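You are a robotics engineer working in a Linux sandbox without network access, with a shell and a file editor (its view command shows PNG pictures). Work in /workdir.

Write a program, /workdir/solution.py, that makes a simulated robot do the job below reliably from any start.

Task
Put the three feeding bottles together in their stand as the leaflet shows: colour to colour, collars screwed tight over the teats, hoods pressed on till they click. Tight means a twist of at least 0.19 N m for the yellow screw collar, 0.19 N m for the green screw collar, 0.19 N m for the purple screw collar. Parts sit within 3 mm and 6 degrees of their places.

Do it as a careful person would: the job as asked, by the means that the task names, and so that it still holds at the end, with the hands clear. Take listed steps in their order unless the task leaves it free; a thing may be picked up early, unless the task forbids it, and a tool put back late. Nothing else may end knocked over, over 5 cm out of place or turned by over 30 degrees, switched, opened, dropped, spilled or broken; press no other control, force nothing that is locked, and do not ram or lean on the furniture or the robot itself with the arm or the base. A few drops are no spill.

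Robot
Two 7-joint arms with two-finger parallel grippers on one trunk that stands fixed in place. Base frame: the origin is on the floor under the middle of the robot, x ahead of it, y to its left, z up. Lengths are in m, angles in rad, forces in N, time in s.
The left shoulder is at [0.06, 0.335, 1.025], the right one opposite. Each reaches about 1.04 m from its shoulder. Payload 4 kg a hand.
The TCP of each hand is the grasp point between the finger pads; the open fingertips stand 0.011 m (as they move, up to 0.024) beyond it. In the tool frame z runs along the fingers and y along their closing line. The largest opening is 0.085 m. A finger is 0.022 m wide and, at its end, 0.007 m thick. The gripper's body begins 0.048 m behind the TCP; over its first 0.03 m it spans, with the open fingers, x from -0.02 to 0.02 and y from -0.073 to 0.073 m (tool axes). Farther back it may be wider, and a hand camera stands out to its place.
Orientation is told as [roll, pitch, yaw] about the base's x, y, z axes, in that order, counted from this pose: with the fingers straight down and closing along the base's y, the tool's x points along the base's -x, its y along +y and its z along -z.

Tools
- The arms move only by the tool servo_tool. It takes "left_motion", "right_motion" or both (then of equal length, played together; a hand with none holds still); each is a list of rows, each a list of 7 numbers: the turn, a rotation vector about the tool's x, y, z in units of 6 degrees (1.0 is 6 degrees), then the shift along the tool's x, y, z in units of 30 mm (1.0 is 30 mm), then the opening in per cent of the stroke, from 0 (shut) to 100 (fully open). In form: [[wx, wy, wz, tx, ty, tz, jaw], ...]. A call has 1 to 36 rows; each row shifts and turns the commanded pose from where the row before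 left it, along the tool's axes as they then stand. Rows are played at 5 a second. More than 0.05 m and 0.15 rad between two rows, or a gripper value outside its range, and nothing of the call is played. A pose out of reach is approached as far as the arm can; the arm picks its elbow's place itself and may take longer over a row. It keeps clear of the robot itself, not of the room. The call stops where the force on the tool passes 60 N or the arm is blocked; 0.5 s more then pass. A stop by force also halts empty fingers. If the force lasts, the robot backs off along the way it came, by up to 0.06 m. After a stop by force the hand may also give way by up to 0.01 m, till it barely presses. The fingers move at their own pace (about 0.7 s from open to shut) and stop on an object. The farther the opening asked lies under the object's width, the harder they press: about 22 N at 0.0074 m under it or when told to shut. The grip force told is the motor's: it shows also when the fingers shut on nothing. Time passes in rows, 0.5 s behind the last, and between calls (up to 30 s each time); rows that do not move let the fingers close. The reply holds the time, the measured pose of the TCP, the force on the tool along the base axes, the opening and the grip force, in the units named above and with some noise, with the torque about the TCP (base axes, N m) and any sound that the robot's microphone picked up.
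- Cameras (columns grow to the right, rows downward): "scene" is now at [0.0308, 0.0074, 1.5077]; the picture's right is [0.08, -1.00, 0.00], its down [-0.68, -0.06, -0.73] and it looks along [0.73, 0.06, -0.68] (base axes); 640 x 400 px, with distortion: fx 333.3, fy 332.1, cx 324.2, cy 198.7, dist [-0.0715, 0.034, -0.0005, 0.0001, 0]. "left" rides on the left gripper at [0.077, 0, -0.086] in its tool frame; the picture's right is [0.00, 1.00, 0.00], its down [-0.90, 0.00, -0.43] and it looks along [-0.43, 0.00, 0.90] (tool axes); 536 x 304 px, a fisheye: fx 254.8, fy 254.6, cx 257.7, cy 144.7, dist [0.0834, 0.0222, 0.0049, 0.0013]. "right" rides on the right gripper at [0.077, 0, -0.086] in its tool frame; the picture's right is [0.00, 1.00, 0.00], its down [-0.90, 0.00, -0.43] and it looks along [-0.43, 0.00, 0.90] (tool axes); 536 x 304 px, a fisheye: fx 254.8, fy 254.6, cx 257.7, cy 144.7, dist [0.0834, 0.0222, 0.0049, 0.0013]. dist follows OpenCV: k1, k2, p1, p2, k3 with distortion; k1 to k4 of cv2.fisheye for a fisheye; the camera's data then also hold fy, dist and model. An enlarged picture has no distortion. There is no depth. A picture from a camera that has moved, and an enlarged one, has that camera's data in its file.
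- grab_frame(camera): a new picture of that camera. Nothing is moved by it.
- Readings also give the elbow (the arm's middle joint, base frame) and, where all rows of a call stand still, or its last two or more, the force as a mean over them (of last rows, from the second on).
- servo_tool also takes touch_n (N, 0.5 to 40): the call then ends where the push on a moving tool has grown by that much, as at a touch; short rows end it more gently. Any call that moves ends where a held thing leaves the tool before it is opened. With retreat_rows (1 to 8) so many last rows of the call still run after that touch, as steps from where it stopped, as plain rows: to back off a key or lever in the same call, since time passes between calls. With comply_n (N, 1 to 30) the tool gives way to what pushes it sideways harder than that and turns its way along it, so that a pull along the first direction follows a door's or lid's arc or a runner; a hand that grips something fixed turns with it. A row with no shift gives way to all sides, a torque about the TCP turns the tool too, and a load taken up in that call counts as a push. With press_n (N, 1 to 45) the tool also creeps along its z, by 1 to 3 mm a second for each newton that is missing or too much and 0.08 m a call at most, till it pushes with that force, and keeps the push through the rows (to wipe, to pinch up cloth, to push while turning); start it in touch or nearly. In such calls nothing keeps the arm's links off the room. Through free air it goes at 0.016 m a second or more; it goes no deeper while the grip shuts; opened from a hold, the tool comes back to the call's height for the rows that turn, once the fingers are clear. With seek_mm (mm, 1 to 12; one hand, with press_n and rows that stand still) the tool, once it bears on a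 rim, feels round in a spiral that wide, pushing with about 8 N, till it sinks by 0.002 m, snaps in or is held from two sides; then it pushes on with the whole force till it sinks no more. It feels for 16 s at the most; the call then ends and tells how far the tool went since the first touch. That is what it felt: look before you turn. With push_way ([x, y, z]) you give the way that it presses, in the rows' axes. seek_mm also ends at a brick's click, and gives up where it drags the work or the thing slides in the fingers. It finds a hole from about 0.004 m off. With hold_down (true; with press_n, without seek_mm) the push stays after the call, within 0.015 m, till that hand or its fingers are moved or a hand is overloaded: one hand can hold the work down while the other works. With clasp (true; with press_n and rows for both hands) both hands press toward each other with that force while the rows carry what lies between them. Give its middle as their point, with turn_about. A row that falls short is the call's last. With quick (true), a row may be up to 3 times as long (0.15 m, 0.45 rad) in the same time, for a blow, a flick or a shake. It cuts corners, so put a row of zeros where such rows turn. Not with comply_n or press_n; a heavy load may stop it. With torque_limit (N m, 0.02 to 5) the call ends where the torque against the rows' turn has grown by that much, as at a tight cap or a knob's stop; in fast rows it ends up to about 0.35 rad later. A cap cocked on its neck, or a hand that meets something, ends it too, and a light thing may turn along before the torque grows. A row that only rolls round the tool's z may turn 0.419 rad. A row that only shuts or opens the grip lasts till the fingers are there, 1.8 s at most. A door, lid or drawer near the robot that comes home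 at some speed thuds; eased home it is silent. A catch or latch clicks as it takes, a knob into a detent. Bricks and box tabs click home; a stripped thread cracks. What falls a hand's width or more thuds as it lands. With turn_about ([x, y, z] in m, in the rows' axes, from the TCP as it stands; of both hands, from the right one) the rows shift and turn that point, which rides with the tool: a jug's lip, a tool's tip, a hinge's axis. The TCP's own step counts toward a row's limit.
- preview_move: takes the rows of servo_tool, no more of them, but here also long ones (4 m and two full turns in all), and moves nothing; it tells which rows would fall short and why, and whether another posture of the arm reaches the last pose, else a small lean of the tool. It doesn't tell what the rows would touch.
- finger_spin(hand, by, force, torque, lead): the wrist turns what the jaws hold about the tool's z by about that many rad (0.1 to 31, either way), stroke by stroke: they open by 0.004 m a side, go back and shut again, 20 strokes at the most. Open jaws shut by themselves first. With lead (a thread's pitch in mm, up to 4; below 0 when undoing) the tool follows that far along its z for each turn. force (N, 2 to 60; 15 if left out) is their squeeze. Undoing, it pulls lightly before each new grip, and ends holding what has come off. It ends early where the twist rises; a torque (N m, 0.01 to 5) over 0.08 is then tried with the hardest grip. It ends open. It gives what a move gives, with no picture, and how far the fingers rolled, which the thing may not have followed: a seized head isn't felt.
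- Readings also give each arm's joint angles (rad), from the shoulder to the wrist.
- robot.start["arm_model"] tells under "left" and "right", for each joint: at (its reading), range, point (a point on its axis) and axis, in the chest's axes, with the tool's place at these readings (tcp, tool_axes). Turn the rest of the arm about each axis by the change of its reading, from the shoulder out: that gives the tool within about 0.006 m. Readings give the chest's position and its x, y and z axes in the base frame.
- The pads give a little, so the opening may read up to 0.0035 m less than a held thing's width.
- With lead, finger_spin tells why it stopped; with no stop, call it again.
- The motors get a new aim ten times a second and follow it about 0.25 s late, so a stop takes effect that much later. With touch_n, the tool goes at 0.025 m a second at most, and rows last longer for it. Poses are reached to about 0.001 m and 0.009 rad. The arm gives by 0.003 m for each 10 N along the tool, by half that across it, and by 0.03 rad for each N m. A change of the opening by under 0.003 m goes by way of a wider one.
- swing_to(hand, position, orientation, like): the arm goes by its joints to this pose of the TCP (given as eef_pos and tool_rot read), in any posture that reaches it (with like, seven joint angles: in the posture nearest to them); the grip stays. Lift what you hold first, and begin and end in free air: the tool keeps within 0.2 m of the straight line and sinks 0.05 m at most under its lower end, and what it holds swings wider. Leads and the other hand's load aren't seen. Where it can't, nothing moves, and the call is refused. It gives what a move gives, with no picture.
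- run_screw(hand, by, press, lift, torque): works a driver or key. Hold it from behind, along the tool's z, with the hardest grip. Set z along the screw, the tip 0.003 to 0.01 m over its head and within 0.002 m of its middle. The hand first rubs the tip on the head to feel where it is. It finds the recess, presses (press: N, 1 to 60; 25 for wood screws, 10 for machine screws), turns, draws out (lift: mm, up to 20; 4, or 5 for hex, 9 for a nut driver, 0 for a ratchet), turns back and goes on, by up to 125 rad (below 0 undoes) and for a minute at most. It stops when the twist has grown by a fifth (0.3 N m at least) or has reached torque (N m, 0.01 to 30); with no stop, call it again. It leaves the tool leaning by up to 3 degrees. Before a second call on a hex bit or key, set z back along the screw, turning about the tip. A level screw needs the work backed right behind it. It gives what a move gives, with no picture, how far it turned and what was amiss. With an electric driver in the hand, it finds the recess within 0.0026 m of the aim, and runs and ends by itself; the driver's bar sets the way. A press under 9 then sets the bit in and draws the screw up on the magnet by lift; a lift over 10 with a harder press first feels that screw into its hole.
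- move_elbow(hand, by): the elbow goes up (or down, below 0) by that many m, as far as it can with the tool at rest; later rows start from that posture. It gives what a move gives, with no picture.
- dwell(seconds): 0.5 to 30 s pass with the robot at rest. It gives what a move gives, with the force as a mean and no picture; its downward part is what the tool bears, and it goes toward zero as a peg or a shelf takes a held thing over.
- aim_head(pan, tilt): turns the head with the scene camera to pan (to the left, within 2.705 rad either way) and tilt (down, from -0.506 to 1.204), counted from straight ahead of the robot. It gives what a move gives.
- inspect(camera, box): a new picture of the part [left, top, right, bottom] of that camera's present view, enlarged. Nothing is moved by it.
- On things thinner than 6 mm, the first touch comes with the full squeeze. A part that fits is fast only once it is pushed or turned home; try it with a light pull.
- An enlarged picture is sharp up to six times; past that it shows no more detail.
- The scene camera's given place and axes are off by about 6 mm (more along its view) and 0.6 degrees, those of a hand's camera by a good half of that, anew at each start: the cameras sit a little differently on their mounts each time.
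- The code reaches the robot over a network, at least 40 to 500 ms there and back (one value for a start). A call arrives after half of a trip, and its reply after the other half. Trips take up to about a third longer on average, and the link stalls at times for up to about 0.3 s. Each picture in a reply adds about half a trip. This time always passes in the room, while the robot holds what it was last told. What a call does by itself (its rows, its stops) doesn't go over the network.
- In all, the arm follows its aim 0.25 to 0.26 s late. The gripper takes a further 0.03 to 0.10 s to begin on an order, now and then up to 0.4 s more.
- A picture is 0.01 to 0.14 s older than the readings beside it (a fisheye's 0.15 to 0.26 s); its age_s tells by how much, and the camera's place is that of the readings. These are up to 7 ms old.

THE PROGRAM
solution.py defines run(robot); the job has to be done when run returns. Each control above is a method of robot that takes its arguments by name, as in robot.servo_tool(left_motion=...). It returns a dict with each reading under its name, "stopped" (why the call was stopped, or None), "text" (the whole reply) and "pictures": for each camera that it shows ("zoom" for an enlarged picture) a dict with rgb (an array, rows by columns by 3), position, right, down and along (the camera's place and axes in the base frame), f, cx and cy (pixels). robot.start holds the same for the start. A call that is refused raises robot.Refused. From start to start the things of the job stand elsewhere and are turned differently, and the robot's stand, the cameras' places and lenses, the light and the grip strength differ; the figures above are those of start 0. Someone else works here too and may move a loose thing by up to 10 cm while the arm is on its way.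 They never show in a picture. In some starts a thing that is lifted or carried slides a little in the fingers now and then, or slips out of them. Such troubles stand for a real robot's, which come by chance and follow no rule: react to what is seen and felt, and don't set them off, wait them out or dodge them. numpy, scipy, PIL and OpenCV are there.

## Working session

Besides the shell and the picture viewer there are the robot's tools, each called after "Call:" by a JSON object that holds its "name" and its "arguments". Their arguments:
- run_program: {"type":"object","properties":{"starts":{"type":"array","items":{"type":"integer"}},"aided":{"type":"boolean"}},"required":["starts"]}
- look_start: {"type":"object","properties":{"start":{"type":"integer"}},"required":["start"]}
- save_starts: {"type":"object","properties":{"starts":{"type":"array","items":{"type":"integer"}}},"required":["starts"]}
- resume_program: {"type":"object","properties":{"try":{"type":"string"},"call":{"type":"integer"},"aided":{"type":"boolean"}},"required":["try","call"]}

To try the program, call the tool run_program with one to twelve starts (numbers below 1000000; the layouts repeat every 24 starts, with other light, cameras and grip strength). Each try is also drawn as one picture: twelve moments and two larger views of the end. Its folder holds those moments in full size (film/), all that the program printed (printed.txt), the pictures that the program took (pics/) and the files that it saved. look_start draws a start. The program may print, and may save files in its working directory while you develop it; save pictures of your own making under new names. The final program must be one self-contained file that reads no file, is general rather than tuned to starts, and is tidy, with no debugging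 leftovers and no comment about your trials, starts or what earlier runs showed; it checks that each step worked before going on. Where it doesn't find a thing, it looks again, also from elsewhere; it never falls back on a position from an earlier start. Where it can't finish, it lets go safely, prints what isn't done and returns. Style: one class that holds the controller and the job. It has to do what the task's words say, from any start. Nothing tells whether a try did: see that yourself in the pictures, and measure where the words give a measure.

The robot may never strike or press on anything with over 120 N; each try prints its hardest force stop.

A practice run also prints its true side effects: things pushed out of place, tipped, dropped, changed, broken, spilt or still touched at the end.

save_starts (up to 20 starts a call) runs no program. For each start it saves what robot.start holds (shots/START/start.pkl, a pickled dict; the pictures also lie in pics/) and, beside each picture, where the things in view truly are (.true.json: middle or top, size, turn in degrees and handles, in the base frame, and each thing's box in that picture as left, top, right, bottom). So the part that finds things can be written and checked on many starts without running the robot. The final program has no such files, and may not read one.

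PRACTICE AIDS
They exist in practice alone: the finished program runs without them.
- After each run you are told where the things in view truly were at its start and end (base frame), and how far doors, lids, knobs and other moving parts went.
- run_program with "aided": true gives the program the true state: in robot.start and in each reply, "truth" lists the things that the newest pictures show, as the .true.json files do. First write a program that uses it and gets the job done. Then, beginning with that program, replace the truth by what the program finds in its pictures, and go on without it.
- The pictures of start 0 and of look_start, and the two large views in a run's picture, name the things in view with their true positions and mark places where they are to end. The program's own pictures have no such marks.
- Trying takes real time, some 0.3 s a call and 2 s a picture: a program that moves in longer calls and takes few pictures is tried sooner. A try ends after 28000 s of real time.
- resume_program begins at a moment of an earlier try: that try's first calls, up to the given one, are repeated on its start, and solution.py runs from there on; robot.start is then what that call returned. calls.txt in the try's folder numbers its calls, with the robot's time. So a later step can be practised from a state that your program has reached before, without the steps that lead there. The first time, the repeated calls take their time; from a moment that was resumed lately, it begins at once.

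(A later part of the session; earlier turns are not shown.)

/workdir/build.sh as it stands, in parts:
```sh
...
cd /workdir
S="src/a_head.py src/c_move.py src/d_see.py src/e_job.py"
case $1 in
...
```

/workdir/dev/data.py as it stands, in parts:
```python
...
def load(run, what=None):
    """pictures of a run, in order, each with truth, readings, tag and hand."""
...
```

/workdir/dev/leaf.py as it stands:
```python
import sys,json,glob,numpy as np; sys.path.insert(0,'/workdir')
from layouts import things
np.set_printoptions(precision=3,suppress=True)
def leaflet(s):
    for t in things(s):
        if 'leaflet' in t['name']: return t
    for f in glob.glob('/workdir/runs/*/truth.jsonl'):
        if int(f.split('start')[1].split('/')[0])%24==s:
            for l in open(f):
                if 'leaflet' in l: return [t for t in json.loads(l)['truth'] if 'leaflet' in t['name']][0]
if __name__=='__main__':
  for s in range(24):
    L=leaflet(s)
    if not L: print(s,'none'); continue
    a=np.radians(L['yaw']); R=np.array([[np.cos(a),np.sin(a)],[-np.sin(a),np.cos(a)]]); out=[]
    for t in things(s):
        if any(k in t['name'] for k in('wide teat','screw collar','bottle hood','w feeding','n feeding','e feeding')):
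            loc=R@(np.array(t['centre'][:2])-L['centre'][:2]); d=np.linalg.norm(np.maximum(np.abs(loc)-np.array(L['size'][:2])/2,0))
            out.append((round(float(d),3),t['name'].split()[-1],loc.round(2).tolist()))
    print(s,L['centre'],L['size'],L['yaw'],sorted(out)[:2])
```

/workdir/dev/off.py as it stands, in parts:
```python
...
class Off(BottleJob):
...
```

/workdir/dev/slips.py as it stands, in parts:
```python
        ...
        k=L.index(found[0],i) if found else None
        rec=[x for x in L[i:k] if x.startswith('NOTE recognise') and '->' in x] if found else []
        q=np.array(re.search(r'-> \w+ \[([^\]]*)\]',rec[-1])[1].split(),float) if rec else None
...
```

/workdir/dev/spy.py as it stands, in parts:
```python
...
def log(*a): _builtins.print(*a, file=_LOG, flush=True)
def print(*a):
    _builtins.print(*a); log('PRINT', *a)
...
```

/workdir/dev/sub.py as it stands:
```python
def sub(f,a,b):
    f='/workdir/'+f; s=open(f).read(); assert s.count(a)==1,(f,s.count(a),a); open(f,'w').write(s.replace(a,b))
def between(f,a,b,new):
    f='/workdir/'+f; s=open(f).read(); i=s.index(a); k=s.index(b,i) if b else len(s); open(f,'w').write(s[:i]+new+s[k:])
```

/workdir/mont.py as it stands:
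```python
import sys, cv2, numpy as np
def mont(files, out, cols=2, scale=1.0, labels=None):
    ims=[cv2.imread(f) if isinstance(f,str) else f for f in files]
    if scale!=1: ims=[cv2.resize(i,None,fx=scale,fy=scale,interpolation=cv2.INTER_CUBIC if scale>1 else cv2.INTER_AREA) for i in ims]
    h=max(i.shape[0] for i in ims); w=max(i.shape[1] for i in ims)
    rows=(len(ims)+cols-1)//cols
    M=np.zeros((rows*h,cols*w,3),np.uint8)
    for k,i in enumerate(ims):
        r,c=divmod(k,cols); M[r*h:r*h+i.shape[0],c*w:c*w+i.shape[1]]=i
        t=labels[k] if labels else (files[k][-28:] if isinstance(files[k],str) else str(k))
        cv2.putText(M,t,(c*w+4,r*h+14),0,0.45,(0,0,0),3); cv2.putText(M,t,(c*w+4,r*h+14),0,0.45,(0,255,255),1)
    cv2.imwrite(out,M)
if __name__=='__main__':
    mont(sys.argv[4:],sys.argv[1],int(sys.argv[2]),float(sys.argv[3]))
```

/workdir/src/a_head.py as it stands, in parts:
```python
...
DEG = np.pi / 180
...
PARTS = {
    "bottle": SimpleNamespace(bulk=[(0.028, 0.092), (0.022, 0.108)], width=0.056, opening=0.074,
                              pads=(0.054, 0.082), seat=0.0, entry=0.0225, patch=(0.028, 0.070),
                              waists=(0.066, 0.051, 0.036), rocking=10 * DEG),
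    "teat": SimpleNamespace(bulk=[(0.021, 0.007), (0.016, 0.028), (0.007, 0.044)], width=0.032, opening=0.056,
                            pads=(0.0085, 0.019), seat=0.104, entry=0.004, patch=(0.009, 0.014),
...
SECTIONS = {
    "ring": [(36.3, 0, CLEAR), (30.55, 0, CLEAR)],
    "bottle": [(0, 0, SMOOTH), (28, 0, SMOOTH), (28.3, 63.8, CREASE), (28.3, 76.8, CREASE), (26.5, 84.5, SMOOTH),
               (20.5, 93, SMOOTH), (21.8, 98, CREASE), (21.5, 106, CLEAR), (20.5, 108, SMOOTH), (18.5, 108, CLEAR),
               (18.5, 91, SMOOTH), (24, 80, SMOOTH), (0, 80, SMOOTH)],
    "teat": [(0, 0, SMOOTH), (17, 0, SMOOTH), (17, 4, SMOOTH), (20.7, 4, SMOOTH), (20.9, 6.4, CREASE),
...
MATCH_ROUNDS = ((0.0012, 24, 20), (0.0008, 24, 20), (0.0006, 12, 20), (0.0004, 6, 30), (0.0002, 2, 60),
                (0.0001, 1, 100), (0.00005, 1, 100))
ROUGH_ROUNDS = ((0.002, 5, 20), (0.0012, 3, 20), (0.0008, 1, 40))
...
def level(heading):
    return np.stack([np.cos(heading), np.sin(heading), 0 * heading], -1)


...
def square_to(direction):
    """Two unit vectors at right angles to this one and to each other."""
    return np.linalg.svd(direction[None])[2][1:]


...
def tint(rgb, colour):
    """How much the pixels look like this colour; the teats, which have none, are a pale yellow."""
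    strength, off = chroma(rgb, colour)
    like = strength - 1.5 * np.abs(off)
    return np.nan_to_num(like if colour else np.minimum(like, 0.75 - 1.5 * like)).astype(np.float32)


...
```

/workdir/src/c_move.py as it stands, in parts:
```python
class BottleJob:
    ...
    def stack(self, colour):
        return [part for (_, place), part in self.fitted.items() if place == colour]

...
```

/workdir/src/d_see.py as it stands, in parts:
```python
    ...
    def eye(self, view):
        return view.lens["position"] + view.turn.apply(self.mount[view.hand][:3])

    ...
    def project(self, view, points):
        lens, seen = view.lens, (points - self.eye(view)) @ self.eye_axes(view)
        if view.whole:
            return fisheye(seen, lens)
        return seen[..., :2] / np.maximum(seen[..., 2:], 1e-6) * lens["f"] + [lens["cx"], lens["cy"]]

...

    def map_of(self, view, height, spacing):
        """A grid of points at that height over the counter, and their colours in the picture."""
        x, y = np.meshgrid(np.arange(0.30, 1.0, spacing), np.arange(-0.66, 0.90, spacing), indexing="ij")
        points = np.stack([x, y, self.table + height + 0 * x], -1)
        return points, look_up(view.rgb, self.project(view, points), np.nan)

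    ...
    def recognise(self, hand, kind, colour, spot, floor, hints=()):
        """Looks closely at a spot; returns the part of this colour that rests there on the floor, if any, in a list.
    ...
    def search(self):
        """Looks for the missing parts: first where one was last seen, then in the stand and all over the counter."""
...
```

```bash
cd /workdir; for s in 039_start74 039_start98 037_start50 036_start2 036_start26; do echo "== $s"; f=runs/$s/log.txt; [ -f $f ] && awk '/EASING/{p=1} p&&/servo/&&/ g 2[0-9]|press_n/{print} /WEIGH|PRINT/{if(p)print; p=0} /EASING/{print}' $f | sed 's/ q \[[^]]*\]//; s/ T \[[^]]*\]//; s/, /,/g; s/\[[0-9.]*|[0-9]*\] servo//' | cut -c1-120 | head -14; done
```

```text
== 039_start74
NOTE EASING left cost 20.1 press [ 0.5082 -0.2051  0.9282  1.5262  0.8378]
#405  r n=10 [0.5074,-0.2049,0.9276] h87.8 l49.1 r0.6 F [-6.0,-3.2,39.7] o 0.0001 g 33.5 {'press_n': 40,'hold_down': Tru
NOTE WEIGH collar 4 mean -0.05
== 039_start98
NOTE EASING left cost 21.6 press [ 0.5128 -0.2028  0.928   1.5281  0.8378]
#440  r n=10 [0.5113,-0.2021,0.9277] h87.7 l49.0 r0.7 F [-5.7,-4.7,38.9] o 0.0 g 29.6 {'press_n': 40,'hold_down': True,'
NOTE WEIGH collar 4 mean 0.15
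== 037_start50
NOTE EASING left cost 25.6 press [ 0.5058 -0.1977  0.9285  1.1813  0.6283]
#385  r n=18 [0.505,-0.1974,1.1207] h67.7 l36.1 r0.2 F [0.4,-0.5,-0.4] o 0.0002 g 22.4   
#386  r n=11 [0.5054,-0.1987,0.9395] h67.7 l36.0 r0.0 F [0.0,0.1,0.5] o 0.0002 g 22.3 {'touch_n': 4}  
#387  r n=11 [0.5054,-0.1974,0.9297] h67.7 l36.0 r0.0 F [0.1,-0.2,-0.3] o 0.0002 g 22.6 {'touch_n': 3} stopped in row 7 
#388  r n=10 [0.5053,-0.1975,0.9294] h67.7 l36.7 r0.6 F [-8.5,-1.2,40.3] o 0.0002 g 20.1 {'press_n': 40,'hold_down': Tru
#389  l n=15 [0.4818,-0.107,0.9276] h-46.4 l18.2 r-0.1 F [2.3,-0.7,-5.1] o 0.0559 g 29.3   
#393  l n=15 [0.482,-0.1064,0.928] h-46.4 l17.9 r0.0 F [6.1,-5.4,-17.0] o 0.0559 g 29.3   
#395  l n=13 [0.482,-0.1059,0.9283] h-46.4 l17.6 r0.0 F [5.8,-4.5,-19.4] o 0.0559 g 29.1   
#397  l n=12 [0.482,-0.1059,0.9287] h-46.4 l17.6 r0.0 F [6.6,-5.2,-20.8] o 0.0559 g 29.1   
#399  l n=11 [0.482,-0.106,0.929] h-46.4 l17.6 r-0.1 F [6.9,-4.6,-20.3] o 0.0559 g 29.4   
#401  l n=11 [0.482,-0.1055,0.9295] h-46.4 l17.4 r0.0 F [5.4,-3.9,-22.5] o 0.0559 g 29.4   
#403  l n=11 [0.4818,-0.1052,0.9301] h-46.4 l17.5 r0.0 F [4.7,-4.5,-21.8] o 0.0559 g 29.2   
#405  l n=11 [0.4818,-0.1051,0.9305] h-46.4 l17.5 r0.0 F [5.9,-4.4,-21.5] o 0.0559 g 29.2   
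#407  l n=11 [0.4822,-0.1053,0.9308] h-46.4 l17.5 r0.0 F [5.3,-2.9,-20.6] o 0.0559 g 29.5   
== 036_start2
NOTE EASING left cost 21.0 press [0.4897 0.4656 0.9271 1.2549 0.8378]
#148  r n=27 [0.4933,0.4646,1.1193] h71.9 l60.1 r0.0 F [-0.2,-0.2,0.8] o 0.0001 g 20.6   
#149  r n=12 [0.4878,0.4659,0.9418] h71.6 l47.9 r0.1 F [0.5,-0.1,0.4] o 0.0001 g 20.8 {'touch_n': 4}  
#150  r n=11 [0.4879,0.4651,0.928] h71.6 l47.8 r0.1 F [-0.5,-0.6,0.9] o 0.0001 g 27.0 {'touch_n': 3} stopped in row 9 (r
#151  r n=10 [0.4907,0.4696,0.9272] h71.4 l51.4 r0.4 F [-0.3,0.0,1.5] o 0.0001 g 20.9 {'press_n': 40,'hold_down': True,'
#172  r n=4 [0.4906,0.4712,0.9574] h71.4 l51.4 r0.4 F [0.3,-0.2,-0.1] o 0.0001 g 20.7   ['stops so far: 1']
#173  r n=9 [0.4912,0.4707,1.1174] h71.2 l60.1 r0.1 F [-0.4,-0.8,-0.6] o 0.0001 g 20.8   ['stops so far: 1']
#174  r n=19 [0.483,-0.3306,1.1994] h0.4 l5.1 r-0.4 F [0.3,0.9,0.3] o 0.0001 g 21.0   ['stops so far: 1']
NOTE WEIGH bottle [-0.4,0.4,-0.8] [-0.01,0.02,0.01]
NOTE EASING left cost 13.9 press [ 0.5048 -0.1905  0.9271  1.5582  0.8378]
#492  r n=22 [0.5072,-0.1877,1.1188] h88.9 l48.1 r0.3 F [-0.3,0.6,0.2] o 0.0 g 29.8   ['stops so far: 1']
#493  r n=12 [0.5041,-0.1927,0.9373] h89.5 l47.8 r-0.2 F [-0.4,0.6,0.4] o 0.0 g 29.7 {'touch_n': 4}  ['stops so far: 1']
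#494  r n=11 [0.5029,-0.1936,0.9282] h89.5 l47.9 r-0.2 F [-0.2,-0.6,0.9] o 0.0 g 29.9 {'touch_n': 3} stopped in row 8 (r
#495  r n=10 [0.5029,-0.194,0.9278] h89.7 l48.8 r0.2 F [-6.0,-4.5,41.7] o 0.0 g 27.2 {'press_n': 40,'hold_down': True,'p
== 036_start26
NOTE EASING left cost 13.6 press [ 0.5155 -0.1849  0.9277  1.5619  0.8378]
#346  r n=22 [0.5168,-0.185,1.1218] h89.5 l48.1 r0.2 F [-0.1,0.5,0.3] o 0.0001 g 23.0   
#347  r n=12 [0.5151,-0.1849,0.9385] h89.3 l47.9 r-0.4 F [-0.2,-0.1,-0.6] o 0.0001 g 22.9 {'touch_n': 4}  
#348  r n=11 [0.5155,-0.1848,0.9281] h89.3 l47.9 r-0.4 F [0.1,0.6,0.1] o 0.0001 g 22.8 {'touch_n': 3} stopped in row 9 (
#349  r n=10 [0.5155,-0.1851,0.9276] h89.6 l48.9 r0.2 F [-5.9,-5.0,41.0] o 0.0001 g 17.5 {'press_n': 40,'hold_down': Tru
#350  l n=15 [0.4797,-0.1104,0.9333] h-16.6 l30.2 r-0.0 F [3.7,-1.9,-8.1] o 0.0556 g 27.4   
#352  l n=15 [0.4801,-0.1098,0.9336] h-16.5 l30.0 r-0.1 F [4.0,-2.4,-10.4] o 0.0556 g 27.9   
#354  l n=15 [0.4798,-0.1093,0.934] h-16.4 l29.8 r-0.1 F [6.8,-3.9,-17.1] o 0.0556 g 27.0   
#356  l n=13 [0.4799,-0.1084,0.9344] h-16.3 l29.6 r-0.2 F [5.6,-3.2,-18.8] o 0.0556 g 26.8   
#358  l n=12 [0.4799,-0.1081,0.9349] h-16.2 l29.5 r-0.3 F [5.9,-3.7,-19.7] o 0.0556 g 27.7   
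#360  l n=12 [0.4797,-0.108,0.9354] h-16.2 l29.5 r-0.4 F [4.9,-3.6,-19.9] o 0.0556 g 27.8   
#362  l n=12 [0.4798,-0.1079,0.9359] h-16.2 l29.5 r-0.4 F [5.9,-4.3,-22.2] o 0.0556 g 26.8   
#364  l n=11 [0.4799,-0.1078,0.9364] h-16.1 l29.5 r-0.3 F [6.3,-3.8,-22.2] o 0.0556 g 27.1   
#366  l n=11 [0.4798,-0.1077,0.9369] h-16.1 l29.5 r-0.3 F [4.5,-1.6,-19.0] o 0.0556 g 27.7   
```

```bash
cd /workdir; cat > dev/ease.py <<'E'
import re,sys,glob,numpy as np
for d in sys.argv[1:]:
    L=open(f'runs/{d}/log.txt').read().split('\n')
    for i,l in enumerate(L):
        if 'EASING' not in l: continue
        hand=l.split()[2][0]; out=[]; slid=0; z0=None
        for x in L[i+1:]:
            if 'PRINT' in x or 'WEIGH' in x: out.append(x.split(': ')[-1][-28:]); break
            m=re.search(r'servo (\w) n=\d+ \[([^\]]*)\] h(\S+) l(\S+).* F \[([^\]]*)\] T \[([^\]]*)\] o (\S+) g (\S+)',x)
            if m and m[1]==hand:
                z=float(m[2].split(',')[2]); F=np.array(m[5].split(','),float)
                if z0 is None: z0=z; out.append(f'h{m[3]} l{m[4]} g{m[8]}')
                out.append(f'{(z-z0)*1e3:.1f}/{-F[2]:.0f}')
            m=re.search(r'GRIP \w+ SLID.* slid \[([^\]]*)\]',x)
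            if m: out.append('s'+m[1].split()[2])
        print(d,' '.join(out))
E
python3 dev/ease.py 039_start74 039_start98 037_start50 036_start2 036_start26 039_start122 | cut -c1-420; ls runs | grep -E "^03[1-5]"; cat dev/x2.py | head -50
```

```text
039_start74 h-46.6 l12.1 g43.6 0.0/5 0.2/12 0.4/16 0.8/19 1.1/19 1.6/23 1.9/21 2.3/20 s-0.4 2.7/23 3.2/22 3.6/19 3.7/23 4.1/21 4.5/21 4.9/22 5.4/21 21.4/0 25.6/-0 29.1/0 34.5/0 38.5/0 43.0/-0 TE WEIGH collar 4 mean -0.05
039_start98 h-46.2 l12.2 g39.4 0.0/5 0.1/10 0.5/16 1.0/18 1.3/21 1.5/20 1.8/22 2.3/22 2.6/21 3.1/22 3.4/21 3.6/22 4.0/22 s0.1 4.3/21 4.6/20 4.9/23 5.3/22 21.9/-0 s0.9 24.7/0 s-0.8 28.8/-1 32.9/-0 38.1/0 41.7/-0 OTE WEIGH collar 4 mean 0.15
037_start50 h-46.4 l18.2 g29.3 0.0/5 0.0/11 0.4/17 0.7/19 1.1/21 1.4/20 1.9/22 2.5/22 2.9/22 3.2/21 3.5/22 4.0/20 s-0.0 4.5/21 5.0/22 5.4/21 21.6/4 s10.2 31.2/-2  slipped out of the fingers.
036_start2 h9.7 l11.9 g36.4 0.0/1 4.2/0 8.3/0 12.5/1 15.2/0 19.8/-0 24.3/0 28.6/1 32.2/0 37.3/1 4, -0.8] [-0.01, 0.02, 0.01]
036_start2 h-36.3 l24.4 g36.7 0.0/5 0.2/12 0.3/17 0.7/19 1.3/22 1.7/20 s0.5 2.1/21 2.5/18 2.9/20 3.3/21 s-0.03 3.6/22 4.1/22 4.6/21 5.1/23 5.6/22 6.1/20 6.6/21 s0.9 21.6/5 s9.4 25.9/-0 s-0.1 29.6/-0 34.5/0 36.9/-0 40.7/-1 4, -0.8] [-0.01, 0.02, 0.02]
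036_start26 h-16.6 l30.2 g27.4 0.0/8 0.3/10 0.7/17 1.1/19 1.6/20 2.1/20 2.6/22 3.1/22 3.6/19 4.0/21 4.5/21 4.9/21 5.3/21 s0.8 7.5/19 s2.2 31.2/1  slipped out of the fingers.
036_start26 h-16.6 l29.9 g26.9 0.0/3 0.1/10 0.5/15 1.1/20 5.7/18 s0.2 15.4/7 s5.6 22.4/-1 s1.5 27.0/-0 30.7/0 s0.2 35.3/1 38.7/0 43.1/0 0.0, 1.2] [-0.02, 0.0, 0.02]
039_start122 h-46.5 l18.1 g22.0 0.0/7 0.2/10 0.5/16 1.9/17 s1.3 3.7/19 s1.8 4.3/21 5.2/20 s0.9 5.5/20 7.9/18 s2.1 26.6/-0  slipped out of the fingers.
039_start122 h-46.3 l17.9 g21.8 0.0/5 0.2/11 0.6/15 2.1/20 s1.7 4.2/17 s1.9 21.6/-0  slipped out of the fingers.
039_start122 h-46.5 l18.1 g21.5 0.0/6 0.2/11 0.8/16 4.7/16 s4.6 21.5/-9  slipped out of the fingers.
039_start122 h-47.4 l24.1 g22.3 0.0/5 0.2/10 0.4/15 2.1/18 s1.7 22.9/0  slipped out of the fingers.
039_start122 h-48.6 l24.2 g21.9 0.0/5 0.3/10 0.7/15 15.4/-11 s15.3 15.2/-8 15.5/-3 21.3/-1 hand was stopped on its way.
039_start122 h-50.2 l23.9 g21.5 0.0/6 0.2/9 0.7/14 2.7/17 s1.8 19.5/0  slipped out of the fingers.
039_start122 h-50.5 l24.5 g21.4 0.0/4 0.2/8 0.6/14 2.3/19 s1.7 2.7/21 9.6/12 s2.2 29.2/-0  slipped out of the fingers.
031_start31
032_start2
033_start2
033_start26
034_start2
034_start26
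035_start2
035_start23
035_start26
035_start31
def jam(job):
    part=next(p for p in job.parts if named(p)=='green collar'); h='left'; goal=job.seat('collar','green')
    wd=job.withdraw; job.withdraw=lambda *a: None
    LEAN=JAMLEAN*DEG
    def planner():
        p=job.plan_carry(part,goal,[],[h]); p.pick=grasp_poses(part.foot,PARTS['collar'].pads,.056,-50*DEG,LEAN); return p
    job.pick(h,part,planner().pick,planner)
    o='right'; job.jaw[o]=0
    p=np.array([0.492,-0.195,0.904+0.024+.008,80*DEG,36*DEG])
    job.go(o, job.hub(o), raised(o,p,1.12)); job.lower(o, lifted(p,0.01)); job.shift(o,-0.025*UP,step=0.002,touch_n=3)
    job.play(o,[],rest=10,press_n=42,hold_down=True,push_way=(-UP@job.frame(o)[1]).tolist())
    base=job.pose(h); job.held=None
    for k in range(6):
        free=False
        for i in range(8):
            job.shift(h, 0.004*UP, step=0.001, rest=3); log('other F', job.state['right_contact_force'], job.state['right_eef_pos'])
            if job.state['left_opening']<0.05 or job.state['stopped']: break
            if i>2 and job.state['left_contact_force'][2]>-2: free=True; break
        job.picture(h); log('TRUTH',[ (t['centre'],t.get('tilt')) for t in job.robot.truth if t['name'].startswith('green screw')])
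        if free: break
        job.set_jaw(h,0.068); job.move(h,lifted(base,0.03),rest=2); job.picture(h); log('TRUTH',[ (t['centre'],t.get('tilt')) for t in job.robot.truth if t['name'].startswith('green screw')])
        job.move(h,base,step=0.01,touch_n=4); job.set_jaw(h,0)
    job.shift(h,0.05*UP,rest=3); job.picture(h)
def MAIN(job):
    global JAMLEAN
    job.get_ready(); job.sight_clutter=lambda hand: np.zeros((1,3)); job.survey()
    g=next(p for p in job.parts if named(p)=='green collar')
    if apart(g.foot,np.array([0.483,-0.111,0]))<0.01:
        JAMLEAN=12
        return jam(job)
    # one bottle only, the hood let go before it clicks
    job.to_do=lambda old=job.to_do: [s for s in old() if s[1]=='green']
    old=job.insert
    def insert(goal,heading):
        if job.held.part.kind!='hood': return old(goal,heading)
        job.clicked=False; job.check_grip(); pose=job.holding_pose(goal,heading)
        return job.home_in(job.held.hand,pose,job.held.foot,(0.016,0.011,0.0045))
    job.insert=insert
    job.choose=lambda kind: min([(p,'green',job.plan_carry(p,job.seat(kind,'green'),job.stack('green'))) for p in job.loose([kind]) if p.colour in ('green',None)],key=lambda o:o[2].cost)
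    job.run()
```

```bash
cd /workdir; n=$(grep -n "yellow collar slipped" runs/039_start84/log.txt | head -1 | cut -d: -f1); tail -n +$n runs/039_start84/log.txt | grep -E "PRINT|FOUND|RIGHTING|NOTE plan|FIT|PICK|LOCATE yellow collar" | sed 's/, /,/g' | cut -c1-175 | head -48
```

```text
PRINT Trouble: the yellow collar slipped out of the fingers.
NOTE FOUND yellow hood score 0.48 | ERR [ 30.2 397.8   2.7] tilt 0
NOTE FOUND yellow hood score 0.48 | ERR [ 0.3  0.  -0.7] tilt 0
NOTE FOUND yellow hood score 0.39 | ERR [ 36.1 391.    2.6] tilt 0
NOTE FOUND yellow hood score 0.40 | ERR [-28.    4.3  35.3] tilt 0
NOTE FIT purple collar right cost 0.7 pick [0.5367 0.0595 0.9227 0.6912 0.3142] put [ 0.6583 -0.0138  1.0306  0.8434  0.3142]
NOTE PICK purple collar right cost 0.7 pick [0.5368 0.0593 0.9231 0.691  0.3142] put [ 0.658  -0.0133  1.0306  0.8442  0.3142]
NOTE FIT purple hood right cost 4.7 pick [ 0.6967 -0.2908  0.9295  0.4211  0.3142] put [ 0.6566 -0.014   1.0431  0.8452  0.3142]
NOTE PICK purple hood right cost 5.1 pick [ 0.6971 -0.2898  0.9301  0.4226  0.3142] put [ 0.6568 -0.0144  1.0431  0.8446  0.3142]
NOTE FIT green hood right cost 1.4 pick [ 0.6972 -0.2002  0.9309 -0.494   0.4189] put [0.6564 0.0728 1.0434 0.9509 0.4189]
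NOTE PICK green hood right cost 1.4 pick [ 0.698  -0.1996  0.9304 -0.4934  0.4189] put [0.6569 0.0729 1.0434 0.9506 0.4189]
NOTE FOUND yellow hood score 0.49 | ERR [ 30.9 394.8   2.3] tilt 0
NOTE FOUND yellow hood score 0.49 | ERR [-0.   0.2 -0.6] tilt 0
NOTE FOUND yellow collar score 0.52 | ERR [198.9 260.3  14.1] tilt 0
NOTE FIT yellow collar left cost inf pick [ 0.8161  0.1525  0.9508 -0.0616  0.5236] put [ 0.6557  0.1672  1.031  -0.6257  0.5236]
NOTE plan left left 38 pick cost 1 total 8
NOTE plan right left 54 pick cost 63 total 84
NOTE LOCATE yellow collar moved [-1.1  1.4 -5.1] tilt 70.3 level False score 0.23 | ERR [197.4 261.7  10.4] tilt 0
NOTE plan left left 38 pick cost 1 total 6
NOTE PICK yellow collar left cost 5.8 pick [0.8193 0.1537 0.9325 0.1026 0.5585] put [ 0.6917 -0.2011  0.9355  0.0021  1.117 ]
NOTE LOCATE yellow collar moved [5.6 0.8 2.4 ] tilt 88.1 level False score 0.37 | ERR [203.7 262.5   9.6] tilt 0
PRINT Trouble: the yellow collar has moved.
NOTE FIT yellow collar left cost inf pick [ 0.8206  0.1547  0.9481 -0.0575  0.5236] put [ 0.6557  0.1672  1.031  -0.6257  0.5236]
NOTE plan left left 40 pick cost 4 total 11
NOTE plan right left 56 pick cost 64 total 101
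NOTE LOCATE yellow collar moved [-7.0  7.7 -7.7 ] tilt 80.5 level False score 0.17 | ERR [196.5 270.3   3.2] tilt 0
PRINT Trouble: the yellow collar is no longer where it was.
NOTE FOUND yellow hood score 0.47 | ERR [ 31.8 386.2   2.6] tilt 0
NOTE FOUND yellow hood score 0.49 | ERR [-0.2  0.3 -0.8] tilt 0
NOTE FOUND yellow collar score 0.51 | ERR [197.6 263.9  14.1] tilt 0
NOTE FIT yellow collar left cost inf pick [ 0.8147  0.1561  0.9509 -0.0574  0.5236] put [ 0.6557  0.1672  1.031  -0.6257  0.5236]
NOTE plan left left 39 pick cost 1 total 8
NOTE plan right left 55 pick cost 62 total 84
NOTE LOCATE yellow collar moved [-0.2 -4.3 -2.4] tilt 67.9 level False score 0.21 | ERR [196.8 259.5  13.6] tilt 0
PRINT Trouble: the yellow collar is no longer where it was.
NOTE FOUND yellow hood score 0.49 | ERR [ 35.5 393.1   2.7] tilt 0
NOTE FOUND yellow hood score 0.49 | ERR [ 0.3  0.1 -0.7] tilt 0
NOTE FOUND yellow collar score 0.63 | ERR [ 1.1  0.1 -1.8] tilt 0
NOTE FIT yellow collar left cost 3.9 pick [ 0.6278 -0.1087  0.9264  0.3895  0.6283] put [ 0.6549  0.1678  1.0308 -0.6257  0.6283]
NOTE LOCATE yellow collar moved [-0.9  0.0  0.9] tilt 0.0 level True score 0.56 | ERR [ 0.2  0.1 -0.8] tilt 0
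NOTE PICK yellow collar left cost 3.8 pick [ 0.6269 -0.1087  0.9273  0.3887  0.6283] put [ 0.6556  0.1672  1.0308 -0.6262  0.6283]
NOTE LOCATE yellow collar moved [0.1  0.6 0.7] tilt 0.0 level True score 0.67 | ERR [ 0.3  0.8 -0.1] tilt 0
PRINT Trouble: a finger came down on something beside the yellow collar.
NOTE FIT yellow collar right cost 6.4 pick [ 0.6317 -0.108   0.9347  1.7772  0.5236] put [0.6575 0.1614 1.031  1.0439 0.5236]
NOTE LOCATE yellow collar moved [ 0.2 -0.1  0.    ] tilt 0.0 level True score 0.52 | ERR [ 0.5  0.6 -0.8] tilt 0
NOTE PICK yellow collar right cost 6.1 pick [ 0.6319 -0.1082  0.9347  1.7768  0.5236] put [0.6571 0.1622 1.031  1.045  0.5236]
NOTE LOCATE yellow collar moved [-0.4 -0.1  0.4] tilt 0.0 level True score 0.63 | ERR [ 0.1  0.5 -0.4] tilt 0
NOTE LOCATE yellow collar moved [0.6 0.0 0.8] tilt 0.0 level True score 0.35 | ERR [ 0.   0.1 -0.5] tilt 0
```

```bash
cd /workdir; n=$(grep -n "yellow collar slipped" runs/039_start84/log.txt | head -1 | cut -d: -f1); tail -n +$n runs/039_start84/log.txt | awk '/inspect|grab_frame/{c=$1} /recognise|FOUND|NOTE colour|PRINT/{print c, $0}' | sed 's/NOTE //; s/recognise/rec/; s/\([0-9]\.[0-9][0-9][0-9]\)[0-9]/\1/g' | cut -c1-130 | head -50; cat dev/pics.py; ls runs/039_start84/pics | wc -l
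```

```text
 PRINT Trouble: the yellow collar slipped out of the fingers.
#356 rec collar yellow [ 0.63   -0.105   0.919] -> hood [ 0.630 -0.107  0.913] tilt 164 score 0.62
#356 colour hood yellow strength 1.18 off 0.01
#357 rec collar yellow [ 0.777  -0.426   0.919] -> hood [ 0.761 -0.419  0.942] tilt 149 score 0.60
#357 colour hood yellow strength 1.12 off -0.23
#358 rec collar yellow [ 0.816  -0.156   0.919] -> hood [ 0.806 -0.164  0.942] tilt 138 score 0.36
#358 colour hood yellow strength 0.74 off -0.39
#362 rec hood yellow [ 0.633 -0.101  0.921] -> hood [ 0.629 -0.105  0.913] tilt 157 score 0.71
#362 colour hood yellow strength -0.22 off 9.61
#365 rec collar yellow [ 0.63   -0.105   0.919] -> hood [ 0.630 -0.106  0.914] tilt 168 score 0.57
#365 colour hood yellow strength -0.26 off 11.27
#366 rec collar yellow [ 0.825  -0.15    0.919] -> hood [ 0.809 -0.145  0.941] tilt 37 score 0.46
#366 colour hood yellow strength 1.07 off -0.28
#369 rec collar yellow [ 0.63   -0.105   0.919] -> hood [ 0.630 -0.107  0.912] tilt 150 score 0.57
#369 colour hood yellow strength -0.18 off 10.36
#370 rec collar yellow [ 0.813  -0.159   0.919] -> hood [ 0.807 -0.164  0.941 ] tilt 137 score 0.36
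#370 colour hood yellow strength 0.76 off -0.37
#371 rec collar yellow [ 0.777  -0.423   0.919] -> collar [ 0.792 -0.439  0.889] tilt 49 score 0.36
#371 colour collar yellow strength 0.04 off -0.80
#372 rec collar yellow [ 0.783  -0.414   0.919] -> collar [ 0.784 -0.435  0.902] tilt 51 score 0.42
#372 colour collar yellow strength 0.04 off -0.76
#374 rec collar yellow [0.658  0.164 1.025] -> hood [0.662 0.165 0.966] tilt 12 score 0.25
#375 rec collar yellow [0.658 0.076 1.034] -> collar [0.659 0.076 1.005] tilt 0 score 0.45
#375 colour collar yellow strength 0.21 off 2.54
#376 rec collar yellow [ 0.658 -0.011  1.025] -> hood [ 0.700 -0.02    0.985] tilt 106 score 0.24
#380 rec collar yellow [ 0.63   -0.105   0.919] -> hood [ 0.629 -0.105  0.914] tilt 155 score 0.67
#380 colour hood yellow strength -0.17 off 15.97
#381 rec collar yellow [0.819  0.138  0.919] -> hood [0.831 0.143 0.928] tilt 126 score 0.48
#381 colour hood yellow strength 0.88 off 0.14
#383 rec hood yellow [0.811 0.141 0.924] -> hood [0.837 0.157 0.927] tilt 107 score 0.48
#383 colour hood yellow strength 0.85 off 0.14
#383 FOUND yellow hood score 0.48 | ERR [ 30.2 397.8   2.7] tilt 0
#393 rec collar yellow [ 0.63   -0.105   0.919] -> hood [ 0.629 -0.105   0.914] tilt 156 score 0.69
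#393 colour hood yellow strength -0.19 off 9.61
#396 rec collar yellow [ 0.63   -0.105   0.919] -> hood [ 0.629 -0.107  0.914] tilt 163 score 0.56
#396 colour hood yellow strength -0.24 off 10.71
#399 rec collar yellow [ 0.633  -0.108   0.919] -> hood [ 0.631 -0.108  0.912] tilt 146 score 0.56
#399 colour hood yellow strength -0.06 off 11.84
#400 rec collar yellow [ 0.783  -0.243   0.919] -> hood [ 0.784 -0.242  0.898] tilt 0 score 0.41
#400 colour hood yellow strength 0.99 off -0.04
#401 rec collar yellow [ 0.774  -0.51    0.919] -> hood [ 0.751 -0.486  0.978] tilt 152 score 0.41
#401 colour hood yellow strength 1.54 off -0.17
#402 rec collar yellow [ 0.774  -0.432   0.919] -> hood [ 0.747 -0.422  0.989] tilt 159 score 0.46
#402 colour hood yellow strength 1.09 off -0.23
#403 rec collar yellow [ 0.825  -0.156   0.919] -> hood [ 0.813  -0.165   0.937] tilt 146 score 0.41
#403 colour hood yellow strength 0.60 off -0.48
#405 rec hood yellow [ 0.784 -0.242  0.922] -> hood [ 0.784 -0.242  0.898 ] tilt 1 score 0.48
#405 colour hood yellow strength 0.98 off -0.03
#405 FOUND yellow hood score 0.48 | ERR [ 0.3  0.  -0.7] tilt 0
#409 rec collar yellow [ 0.63   -0.105   0.919] -> collar [ 0.63   -0.107  0.902] tilt 0 score 0.59
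"""pics.py run n1 n2 ... : montage of the pictures taken at these logged call numbers (a-b for ranges)"""
import sys,glob,re,os; sys.path.insert(0,'/workdir')
from mont import mont
def files(run):
    d=f'/workdir/runs/{run}'
    fs=[f for f in sorted(glob.glob(d+'/pics/*.png'),key=lambda f:int(os.path.basename(f).split('_')[0])) if not os.path.basename(f).startswith('000')]
    ns=[int(m) for m in re.findall(r'#(\d+) (?:grab_frame|inspect) \{',open(d+'/log.txt').read())]
    return dict(zip(ns,fs))
if __name__=='__main__':
    out=[];lab=[]
    for a in sys.argv[3:]:
        if 'start' in a: F=files(a); run=a; continue
        lo,hi=map(int,(a.split('-')*2)[:2])
        for n in F:
            if lo<=n<=hi: out.append(F[n]); lab.append(f'{run} #{n}')
    mont(out,'/workdir/view/b.png',int(sys.argv[1]),float(sys.argv[2]),lab)
654
```

```bash
cd /workdir; python3 dev/pics.py 4 0.4 039_start84 356 362 365 369 357 358 381 383; python3 -c "
from PIL import Image; print(Image.open('/workdir/view/b.png').size)"
```

```text
(856, 428)
```

View /workdir/view/b.png

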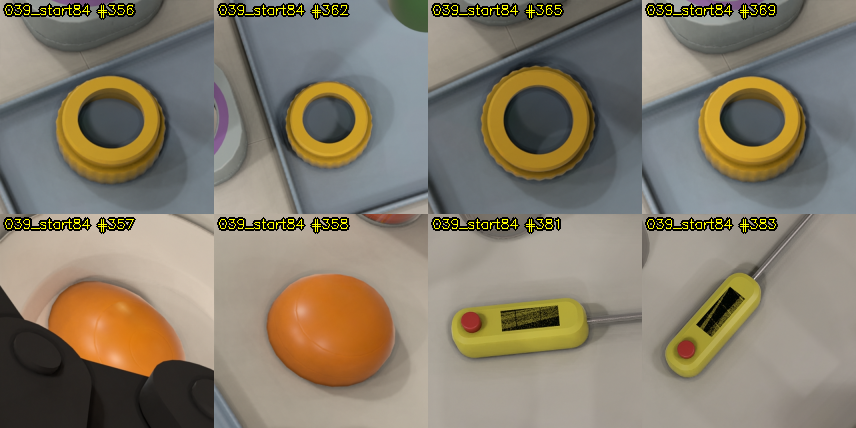

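```bash
cd /workdir; cat dev/stereo.py | head -40; ls dev; for d in runs/*/pics; do echo -n "$d:$(ls $d | wc -l) "; done 2>/dev/null | cut -c1-900; ls shots | wc -l; ls runs/039_start84/pics | sed -n 7,12p
```

```text
import sys,pickle,glob,json,time; sys.path.insert(0,'/workdir/dev')
from off import *
from near import sheet_gap
from leaf import leaflet
def job_of(f):
    S=pickle.load(open(f,'rb')); j=BottleJob(SimpleNamespace(start=S['read'])); vars(j).update({k:v for k,v in S.items() if k!='read'}); j.note=lambda *a:None; return j
if __name__=='__main__':
  for f in sorted(glob.glob('/workdir/runs/029*/stereo.pkl')):
    j=job_of(f); s=int(f.split('start')[1].split('/')[0]); L=leaflet(s%24)
    if not L: continue
    j.travel=lambda *a,**k:None; it={h:iter(j.views[h]) for h in HANDS}; j.picture=lambda h:next(it[h])
    P=np.concatenate([j.sight_clutter(h) for h in HANDS]); tree=KDTree(np.concatenate([P,P+.03*UP])); none=j.clutter
    print('start',s,len(P))
    for kind in ('bottle','teat'):
      for part in j.loose([kind]):
        if sheet_gap(middle(part)[None].copy(),L)>.2: continue
        out=[]
        for j.clutter in (none,tree):
            t0=time.time(); plan=j.plan_carry(part,j.seat(kind,part.colour or 'green'),[]); t=time.time()-t0
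            v=j.plan_view(plan.hand,middle(part),TRAVEL_HEIGHT,(22,34) if kind=='bottle' else (0,26),(8,32),plan.pick)
            pts=hand_points(PARTS[kind].opening); way=np.array(in_steps([v]+j.climb(plan.hand,plan.pick)[::-1]+[plan.pick],.02,.07))
            out.append(f"{plan.hand[0]} h{plan.pick[3]/DEG:4.0f} l{plan.pick[4]/DEG:3.0f} cost {plan.cost:5.1f} gap view {sheet_gap(placed(pts,v),L)*1e3:3.0f} way {sheet_gap(placed(pts,way),L).min()*1e3:3.0f} {t:.1f}s")
        print(f'  {named(part):14}',part.foot[:2].round(2),' | '.join(out))
      j.parts=[p for p in j.parts if p.kind!=kind]; j.vacated+=[p.foot for p in job_of(f).parts if p.kind==kind]
L.py
aided.py
c1.py
c2.py
col.py
collect.py
data.py
drop.py
ease.py
found.py
ins.py
ins2.py
leaf.py
mk_mounts.py
mounts0.pkl
mounts1.pkl
mounts_0.pkl
mounts_1.pkl
moved.py
near.py
off.py
p0.py
p1.py
p2.py
p3.py
p4.py
pics.py
plan1.py
plan2.py
plan3.py
prof.py
q1.py
q2.py
q3.py
q4.py
q5.py
q6.py
q7.py
q8.py
r1.py
real.py
recall.py
show.py
side.py
slips.py
spy.py
stats.py
stereo.py
sub.py
survey.py
t1.py
t2.py
t3.py
t4.py
topple.py
unused.py
x1.py
x2.py
runs/039_start122/pics:642 runs/039_start74/pics:376 runs/039_start84/pics:654 runs/039_start85/pics:294 runs/039_start86/pics:324 runs/039_start87/pics:292 runs/039_start88/pics:456 runs/039_start98/pics:414 
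24
008_right.json
008_right.png
009_right.json
009_right.png
011_zoom.json
011_zoom.png
```

```bash
cd /workdir; cat dev/off.py; cat dev/recall.py | head -50; ls view | head -30
```

```text
"""offline: the real perception code on logged pictures"""
import sys; sys.path.insert(0,'/workdir/dev'); sys.path.insert(0,'/workdir')
from data import *
import types
for f in ('a_head','c_move','d_see','e_job'): SRC=globals().get('SRC','')+open(f'/workdir/src/{f}.py').read()
exec(SRC)
HALF = {'bottle': .054, 'teat': .0221, 'collar': .0105, 'hood': .023}
def kind_of(n): return 'teat' if 'wide teat' in n else 'collar' if 'screw collar' in n else 'hood' if 'bottle hood' in n else 'bottle' if 'feeding bottle' in n and n.split()[0] in COLOURS else None
class Off(BottleJob):
    def note(s,*a): s.notes.append(a)
    def __init__(s,d,tag=None):
        t=tag or d['tag']; super().__init__(SimpleNamespace(start=d['read'])); s.notes=[]
        s.mount={h:np.array(v) for h,v in t['mount'].items()}; s.white={h:np.array(v) for h,v in t['white'].items()}; s.table=t['table']; s.rings={c:np.array(v) for c,v in t['rings'].items()}
        lens=dict(d); lens['position']=np.array(d['position']); s.hand=hand=d['hand']; tcp,tool=s.frame(hand)
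        s.view=SimpleNamespace(hand=hand,lens=lens,whole='dist' in d,turn=Rotation.from_matrix(np.array([d['right'],d['down'],d['along']]).T),tcp=tcp,tool=tool,edges=None,opening=d['read'][hand+'_opening'],rgb=np.float32(d['rgb']/s.white[hand]))
    def picture(s,*a): return s.view
def part_of(d):
    t=d['tag']; return SimpleNamespace(kind=t['kind'],colour=t['colour'],foot=np.array(t['foot']),axis=np.array(t['axis']),level=False,rims=[])
def true_of(d,part):
    ts=[t for t in d['truth'] if kind_of(t['name'])==part.kind and (part.kind=='teat' or t['name'].split()[0]==part.colour)]
    return min(ts,key=lambda t:np.linalg.norm(t['centre']-middle(part)),default=None)
def draw(j,parts,img=None,scale=1):
    img=cv2.resize(np.ascontiguousarray(j.view.lens['rgb'][:,:,::-1]),None,fx=scale,fy=scale) if img is None else img
    for p,c in zip(parts,[(0,0,255),(255,0,0),(0,160,0)]):
        pts,_=outline(p.kind,p.foot,p.axis,j.eye(j.view)); pts=pts[~j.behind_fingers(j.view,pts)]
        for x,y in j.project(j.view,pts)*scale: cv2.circle(img,(int(x),int(y)),1,c,-1)
    return img
def sheet(imgs,cols,name='/workdir/view/b.png'):
    h,w=max(i.shape[0] for i in imgs),max(i.shape[1] for i in imgs); out=np.zeros((-(-len(imgs)//cols)*h,cols*w,3),np.uint8)
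    for k,i in enumerate(imgs): out[k//cols*h:k//cols*h+i.shape[0],k%cols*w:k%cols*w+i.shape[1]]=i
    cv2.imwrite(name,out)
import os; os.environ['OMP_NUM_THREADS']='1'; os.environ['OPENBLAS_NUM_THREADS']='1'
exec(open('/workdir/dev/off.py').read())
import collections
LAST=[]
_p=peaks
def peaks(points,merit,least):
    LAST.append((points,cv2.GaussianBlur(merit,(0,0),1.2))); return _p(points,merit,least)
runs=sorted(os.path.basename(r) for r in glob.glob('/workdir/runs/02[68]_*'))[int(sys.argv[1])::2]
for run in runs:
    D=load(run); tags=[d for d in D if d['tag']]; first=next((d['n'] for d in D if d['tag'].get('what') in('RING','LOCATE')),10**9)
    tag=[d['tag'] for d in tags if d['n']<first][-1]; got=collections.defaultdict(list); fp=collections.Counter()
    for d in D:
        if 'dist' not in d or d['n']>first or d['n']<15: continue
        j=Off(d,tag)
        if abs(j.pose(j.hand)[2]-1.22)>.01: continue
        for c in COLOURS:
            LAST.clear(); j.candidates(j.view,'bottle',c); P,M=LAST[0]
            t=[t for t in d['truth'] if t['name']==f'{c} feeding bottle']
            far=np.ones(M.shape,bool)
            if t:
                dist=apart(P,np.array(t[0]['centre'])); far=dist>.04; e=j.eye(j.view)
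                if apart(e,np.array(t[0]['centre']))<.3: got[c].append(f"{M[dist<.01].max():.2f}@{apart(e,np.array(t[0]['centre']))*100:.0f}")
            for th in (.2,.3,.42): fp[th]+=sum(not j.is_explained(j.view,s) for s in _p(P,M*far,th))
    print(run,dict(got),dict(fp),flush=True)
a.png
b.png
c.png
d.png
rz_bottle.png
rz_collar.png
rz_hood.png
rz_teat.png
```

```bash
cd /workdir; cat dev/data.py; echo ----; cat dev/drop.py; echo ----; cat dev/topple.py
```

```text
import glob, json, os, re, numpy as np, cv2
from scipy.spatial.transform import Rotation
np.set_printoptions(precision=4, suppress=True, linewidth=200)
RUNS=[f'018_start{s}' for s in (0,1,8,19)]+[f'019_start{s}' for s in (2,3,4,6,7,10,11,13,18,21,22,23)]
def load(run, what=None):
    """pictures of a run, in order, each with truth, readings, tag and hand."""
    files=[f for f in sorted(glob.glob(f'/workdir/runs/{run}/pics/*.png'),key=lambda f:int(os.path.basename(f).split('_')[0])) if not os.path.basename(f).startswith('000')]
    A=[json.loads(l) for l in open(f'/workdir/runs/{run}/truth.jsonl')]
    tags={-t['n']:t['tag'] for t in A if 'tag' in t}
    ns={int(m) for m in re.findall(r'#(\d+) (?:grab_frame|inspect) \{',open(f'/workdir/runs/{run}/log.txt').read())}
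    T=[t for t in A if t['n'] in ns and 'tag' not in t]
    assert len(T)==len(files),(run,len(T),len(files))
    out=[]
    for f,t in zip(files,T):
        tag=tags.get(t['n'],{})
        if what and tag.get('what') not in what: continue
        d=json.load(open(f[:-3]+'json')); d['file']=f; d['rgb']=cv2.imread(f)[:,:,::-1].copy(); d['truth']=t['truth']; d['read']=t['read']; d['n']=t['n']; d['tag']=tag; d['run']=run
        d['hand']=min(('left','right'),key=lambda h:abs(np.linalg.norm(np.array(t['read'][h+'_eef_pos'])-d['position'])-0.1154))
        out.append(d)
    return out
----
def MAIN(job):
    """plain drop tests: the fingers are opened over the counter"""
    job.get_ready(); job.survey()
    rng = np.random.default_rng(int(job.rings['green'][0] * 1e5))
    order = [job.parts[i] for i in rng.permutation(len(job.parts))]
    for part in [p for p in order if p.kind != 'bottle']:
        try:
            plan = job.plan_carry(part, job.seat(part.kind, 'green'), [])
            if not plan.cost < 8: continue
            hand = plan.hand; home = part.foot.copy()
            job.pick(hand, part, plan.pick, job.seat(part.kind, 'green'), [])
            height = rng.choice([0.07, 0.2, 0.2]); speed = rng.choice([0.012, 0.044])
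            here = job.pose(hand); here[2] += job.table + height - job.held_part().foot[2]
            way = unit((job.rings['green'] - home) * [1, 1, 0]); 
            job.go(hand, here, rest=2); job.held = None
            tool = job.frame(hand)[1]; row = [0, 0, 0, *map(float, tool.T @ way * speed / 0.03)]
            if height < 0.1: row = [0, 0, 0, *map(float, tool.T @ way * min(speed, 0.012) / 0.03)]; speed = min(speed, 0.012)
            job.jaw[hand] = STROKE
            job.command(job.robot.servo_tool, **{hand + '_motion': [row + [0]] + [row + [100]] * 2 + [[0] * 6 + [100]] * 8})
            job.withdraw(hand); job.observe(hand, home, job.pose(hand)); job.picture(hand)
            ts = [t for t in job.robot.truth if kind_of(t['name']) == part.kind and (part.kind == 'teat' or t['name'].split()[0] == part.colour)]
            ts = [t for t in ts if not any(o is not part and np.linalg.norm(middle(o) - t['centre']) < 0.008 for o in job.parts)]
            t = min(ts, key=lambda t: np.linalg.norm(t['centre'] - home), default=None)
            print('DROP', part.kind, height, speed, 'gone' if t is None else f"moved {apart(np.array(t['centre']), home):.3f} z {t['centre'][2]} tilt {t['tilt']}")
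            if t is None: job.forget(part); continue
            job.picture(hand, np.array(t['centre']), tallness(part.kind) / 2 + 0.04); job.note('DROPPED', part)
            part.foot = np.array(t['centre']) - HALF[part.kind] * UP
        except RuntimeError as e:
            log('trouble', e); job.attempt(lambda: [job.clear(h) for h in HANDS])
    for hand in HANDS:
        for pose in job.survey_poses(hand):
            job.travel(hand, pose, rest=2); job.picture(hand); job.note('AFTER', job.parts[0])
----
def MAIN(job):
    """plain drop tests: a part is turned over and let go; the job's own recovery has to stand it up again"""
    job.get_ready(); job.survey()
    rng = np.random.default_rng(int(job.rings['green'][0] * 1e5))
    gone = []; missing = job.missing
    def still_missing():
        m = missing()
        for g in gone:
            if g in m: m.remove(g)
        return m
    job.missing = still_missing
    for kind in ('teat', 'collar', 'hood', 'bottle', 'teat'):
        try:
            for h in HANDS: job.clear(h)
            parts = [p for p in job.loose([kind]) if not has_fallen(p)]
            plans = [(job.plan_carry(p, p.foot, []), p) for p in parts]
            plans = [a for a in plans if a[0].cost < 12]
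            if not plans: continue
            plan, part = plans[rng.integers(len(plans))]; hand = plan.hand; key = (part.kind, part.colour)
            def steep():
                poses, cost = job.grasps(hand, kind, part.foot, 0.02, [part], part.rims); k = (cost - LEANS / DEG * (0.3 if kind in ('collar', 'hood') else 0)).argmin()
                return SimpleNamespace(pick=poses[k], put=poses[k], cost=cost[k], width=PARTS[kind].width)
            plan = job.pick(hand, part, plan.pick, steep)
            puts, places, (cost, _, _) = job.righting_puts(hand, part)
            want = {'teat': 85, 'bottle': 80}.get(kind, 125)
            total = cost + (np.abs(puts[:, 4] - plan.pick[4]) / DEG - want) ** 2 / 10 + rng.uniform(0, 15, len(cost))
            total += strain(hand, np.linspace(raised(hand, plan.pick, job.table + TRAVEL_HEIGHT)[None] + 0 * puts, raised(hand, puts, job.table + TRAVEL_HEIGHT), 9)).max(0)
            put = puts[total.argmin()]; log('TOPPLE', kind, plan.pick, put, total.min())
            job.travel(hand, raised(hand, put, job.table + TRAVEL_HEIGHT)); job.lower(hand, lifted(put, 0.0 if kind == 'bottle' else 0.02))
            job.let_go(); job.go(hand, raised(hand, job.pose(hand) * [1, 1, 1, 1, 0], job.pose(hand)[2])); job.forget(part)
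        except RuntimeError as e:
            log('PRINT setup trouble', e); job.attempt(lambda: [job.clear(h) for h in HANDS])
        story = []
        for k in range(5):
            t0 = job.troubles
            if not job.attempt(lambda: [job.clear(h) for h in HANDS]): break
            if job.missing(): job.attempt(job.search)
            if job.missing(): story.append(f'lost {job.missing()}'); gone += job.missing()
            fallen = [p for p in job.loose() if has_fallen(p) or job.on_stand(p)]
            story.append([f'{p.kind} {tilt(p) / DEG:.0f}' for p in fallen])
            if not fallen: break
            job.attempt(lambda: job.make_room(fallen[0]))
        print('STORY', kind, story)
    job.attempt(job.retire)
```

```bash
cd /workdir; cat > /tmp/p.py <<'E'
exec(open('/workdir/dev/sub.py').read())
sub('src/d_see.py', '    def map_of(self', '''    def coverage(self, view, part):
        """How much more of the part's own area in the picture has its colour than of the area round it."""
        radii, heights = np.array(SECTIONS[part.kind]).T[:2, :, None, None] / 1000
        spokes = level(np.arange(24) * 15 * DEG)[:, :2] @ square_to(part.axis)
        corners = self.project(view, part.foot + heights * part.axis + radii * spokes).clip(-1e4, 1e4).astype(np.int32)
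        outside = np.ones(view.rgb.shape[:2], np.uint8)
        facets = np.stack([np.roll(corners, by, (0, 1)) for by in ((0, 0), (0, 1), (1, 1), (1, 0))], 2)
        for facet in facets.reshape(-1, 4, 2):
            cv2.fillConvexPoly(outside, facet, 0)
        gap = cv2.distanceTransform(outside, cv2.DIST_L2, 3) * np.linalg.norm(part.foot - self.eye(view)) / view.lens["f"]
        coloured = tint(view.rgb, part.colour) > THR
        own, round_it = (coloured[area].sum() / (area.sum() + 1) for area in (gap == 0, (gap > 0.002) & (gap < 0.008)))
        return own - round_it

    def map_of(self''')
E
python3 /tmp/p.py
cat > dev/cov.py <<'E'
import os; os.environ['OMP_NUM_THREADS']='1'; os.environ['OPENBLAS_NUM_THREADS']='1'
exec(open('/workdir/dev/off.py').read())
import pickle
cv2.setNumThreads(1)
out=[]
for run in sys.argv[2:]:
    D={d['n']:d for d in load(run)}; tagged=[d for d in D.values() if d['tag']]
    first=next(d['n'] for d in tagged if d['tag']['what'] in('RING','LOCATE')); n=0; k=0
    for l in open(f'/workdir/runs/{run}/log.txt'):
        m=re.match(r'#(\d+)',l); n=int(m[1]) if m else n
        m=re.match(r'NOTE recognise (collar|hood) (\w+) \[([^\]]*)\]',l)
        if not m: continue
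        d=D[n]; tag=min([t for t in tagged if t['n']>=first],key=lambda t:abs(t['n']-n))['tag']
        k+=1
        if n<first and (k%2 or d['hand']=='left' and 0): continue
        j=Off(d,tag); j.calibrated=True; hyp=[]; old=j.match
        def match(view,thing,free,rounds=MATCH_ROUNDS):
            r=old(view,thing,free,rounds)
            if rounds is not ROUGH_ROUNDS: hyp.append(r)
            return r
        j.match=match; spot=np.array(m[3].split(),float)
        floor=j.table+.002 if spot[2]<.96 else spot[2]-PARTS[m[1]].patch[1]
        j.recognise(d['hand'],m[1],m[2],spot,floor)
        out.append(dict(run=run,n=n,kind=m[1],colour=m[2],spot=spot,floor=floor,tag=tag,hyp=[vars(h) for h in hyp],late=n>first))
pickle.dump(out,open(f'/workdir/dev/cov{sys.argv[1]}.pkl','wb')); print(len(out))
E
grep -c "recognise \(collar\|hood\)" runs/039*/log.txt
(time python3 dev/cov.py 0 039_start84 039_start74 039_start85 039_start86) 2>&1 | tail -4 & (python3 dev/cov.py 1 039_start122 039_start88 039_start98 039_start87) 2>&1 | tail -4; wait
```

```text
runs/039_start122/log.txt:64
runs/039_start74/log.txt:10
runs/039_start84/log.txt:125
runs/039_start85/log.txt:7
runs/039_start86/log.txt:20
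runs/039_start87/log.txt:10
runs/039_start88/log.txt:19
runs/039_start98/log.txt:23
96

real	9m14.857s
user	9m7.068s
sys	0m2.406s
```

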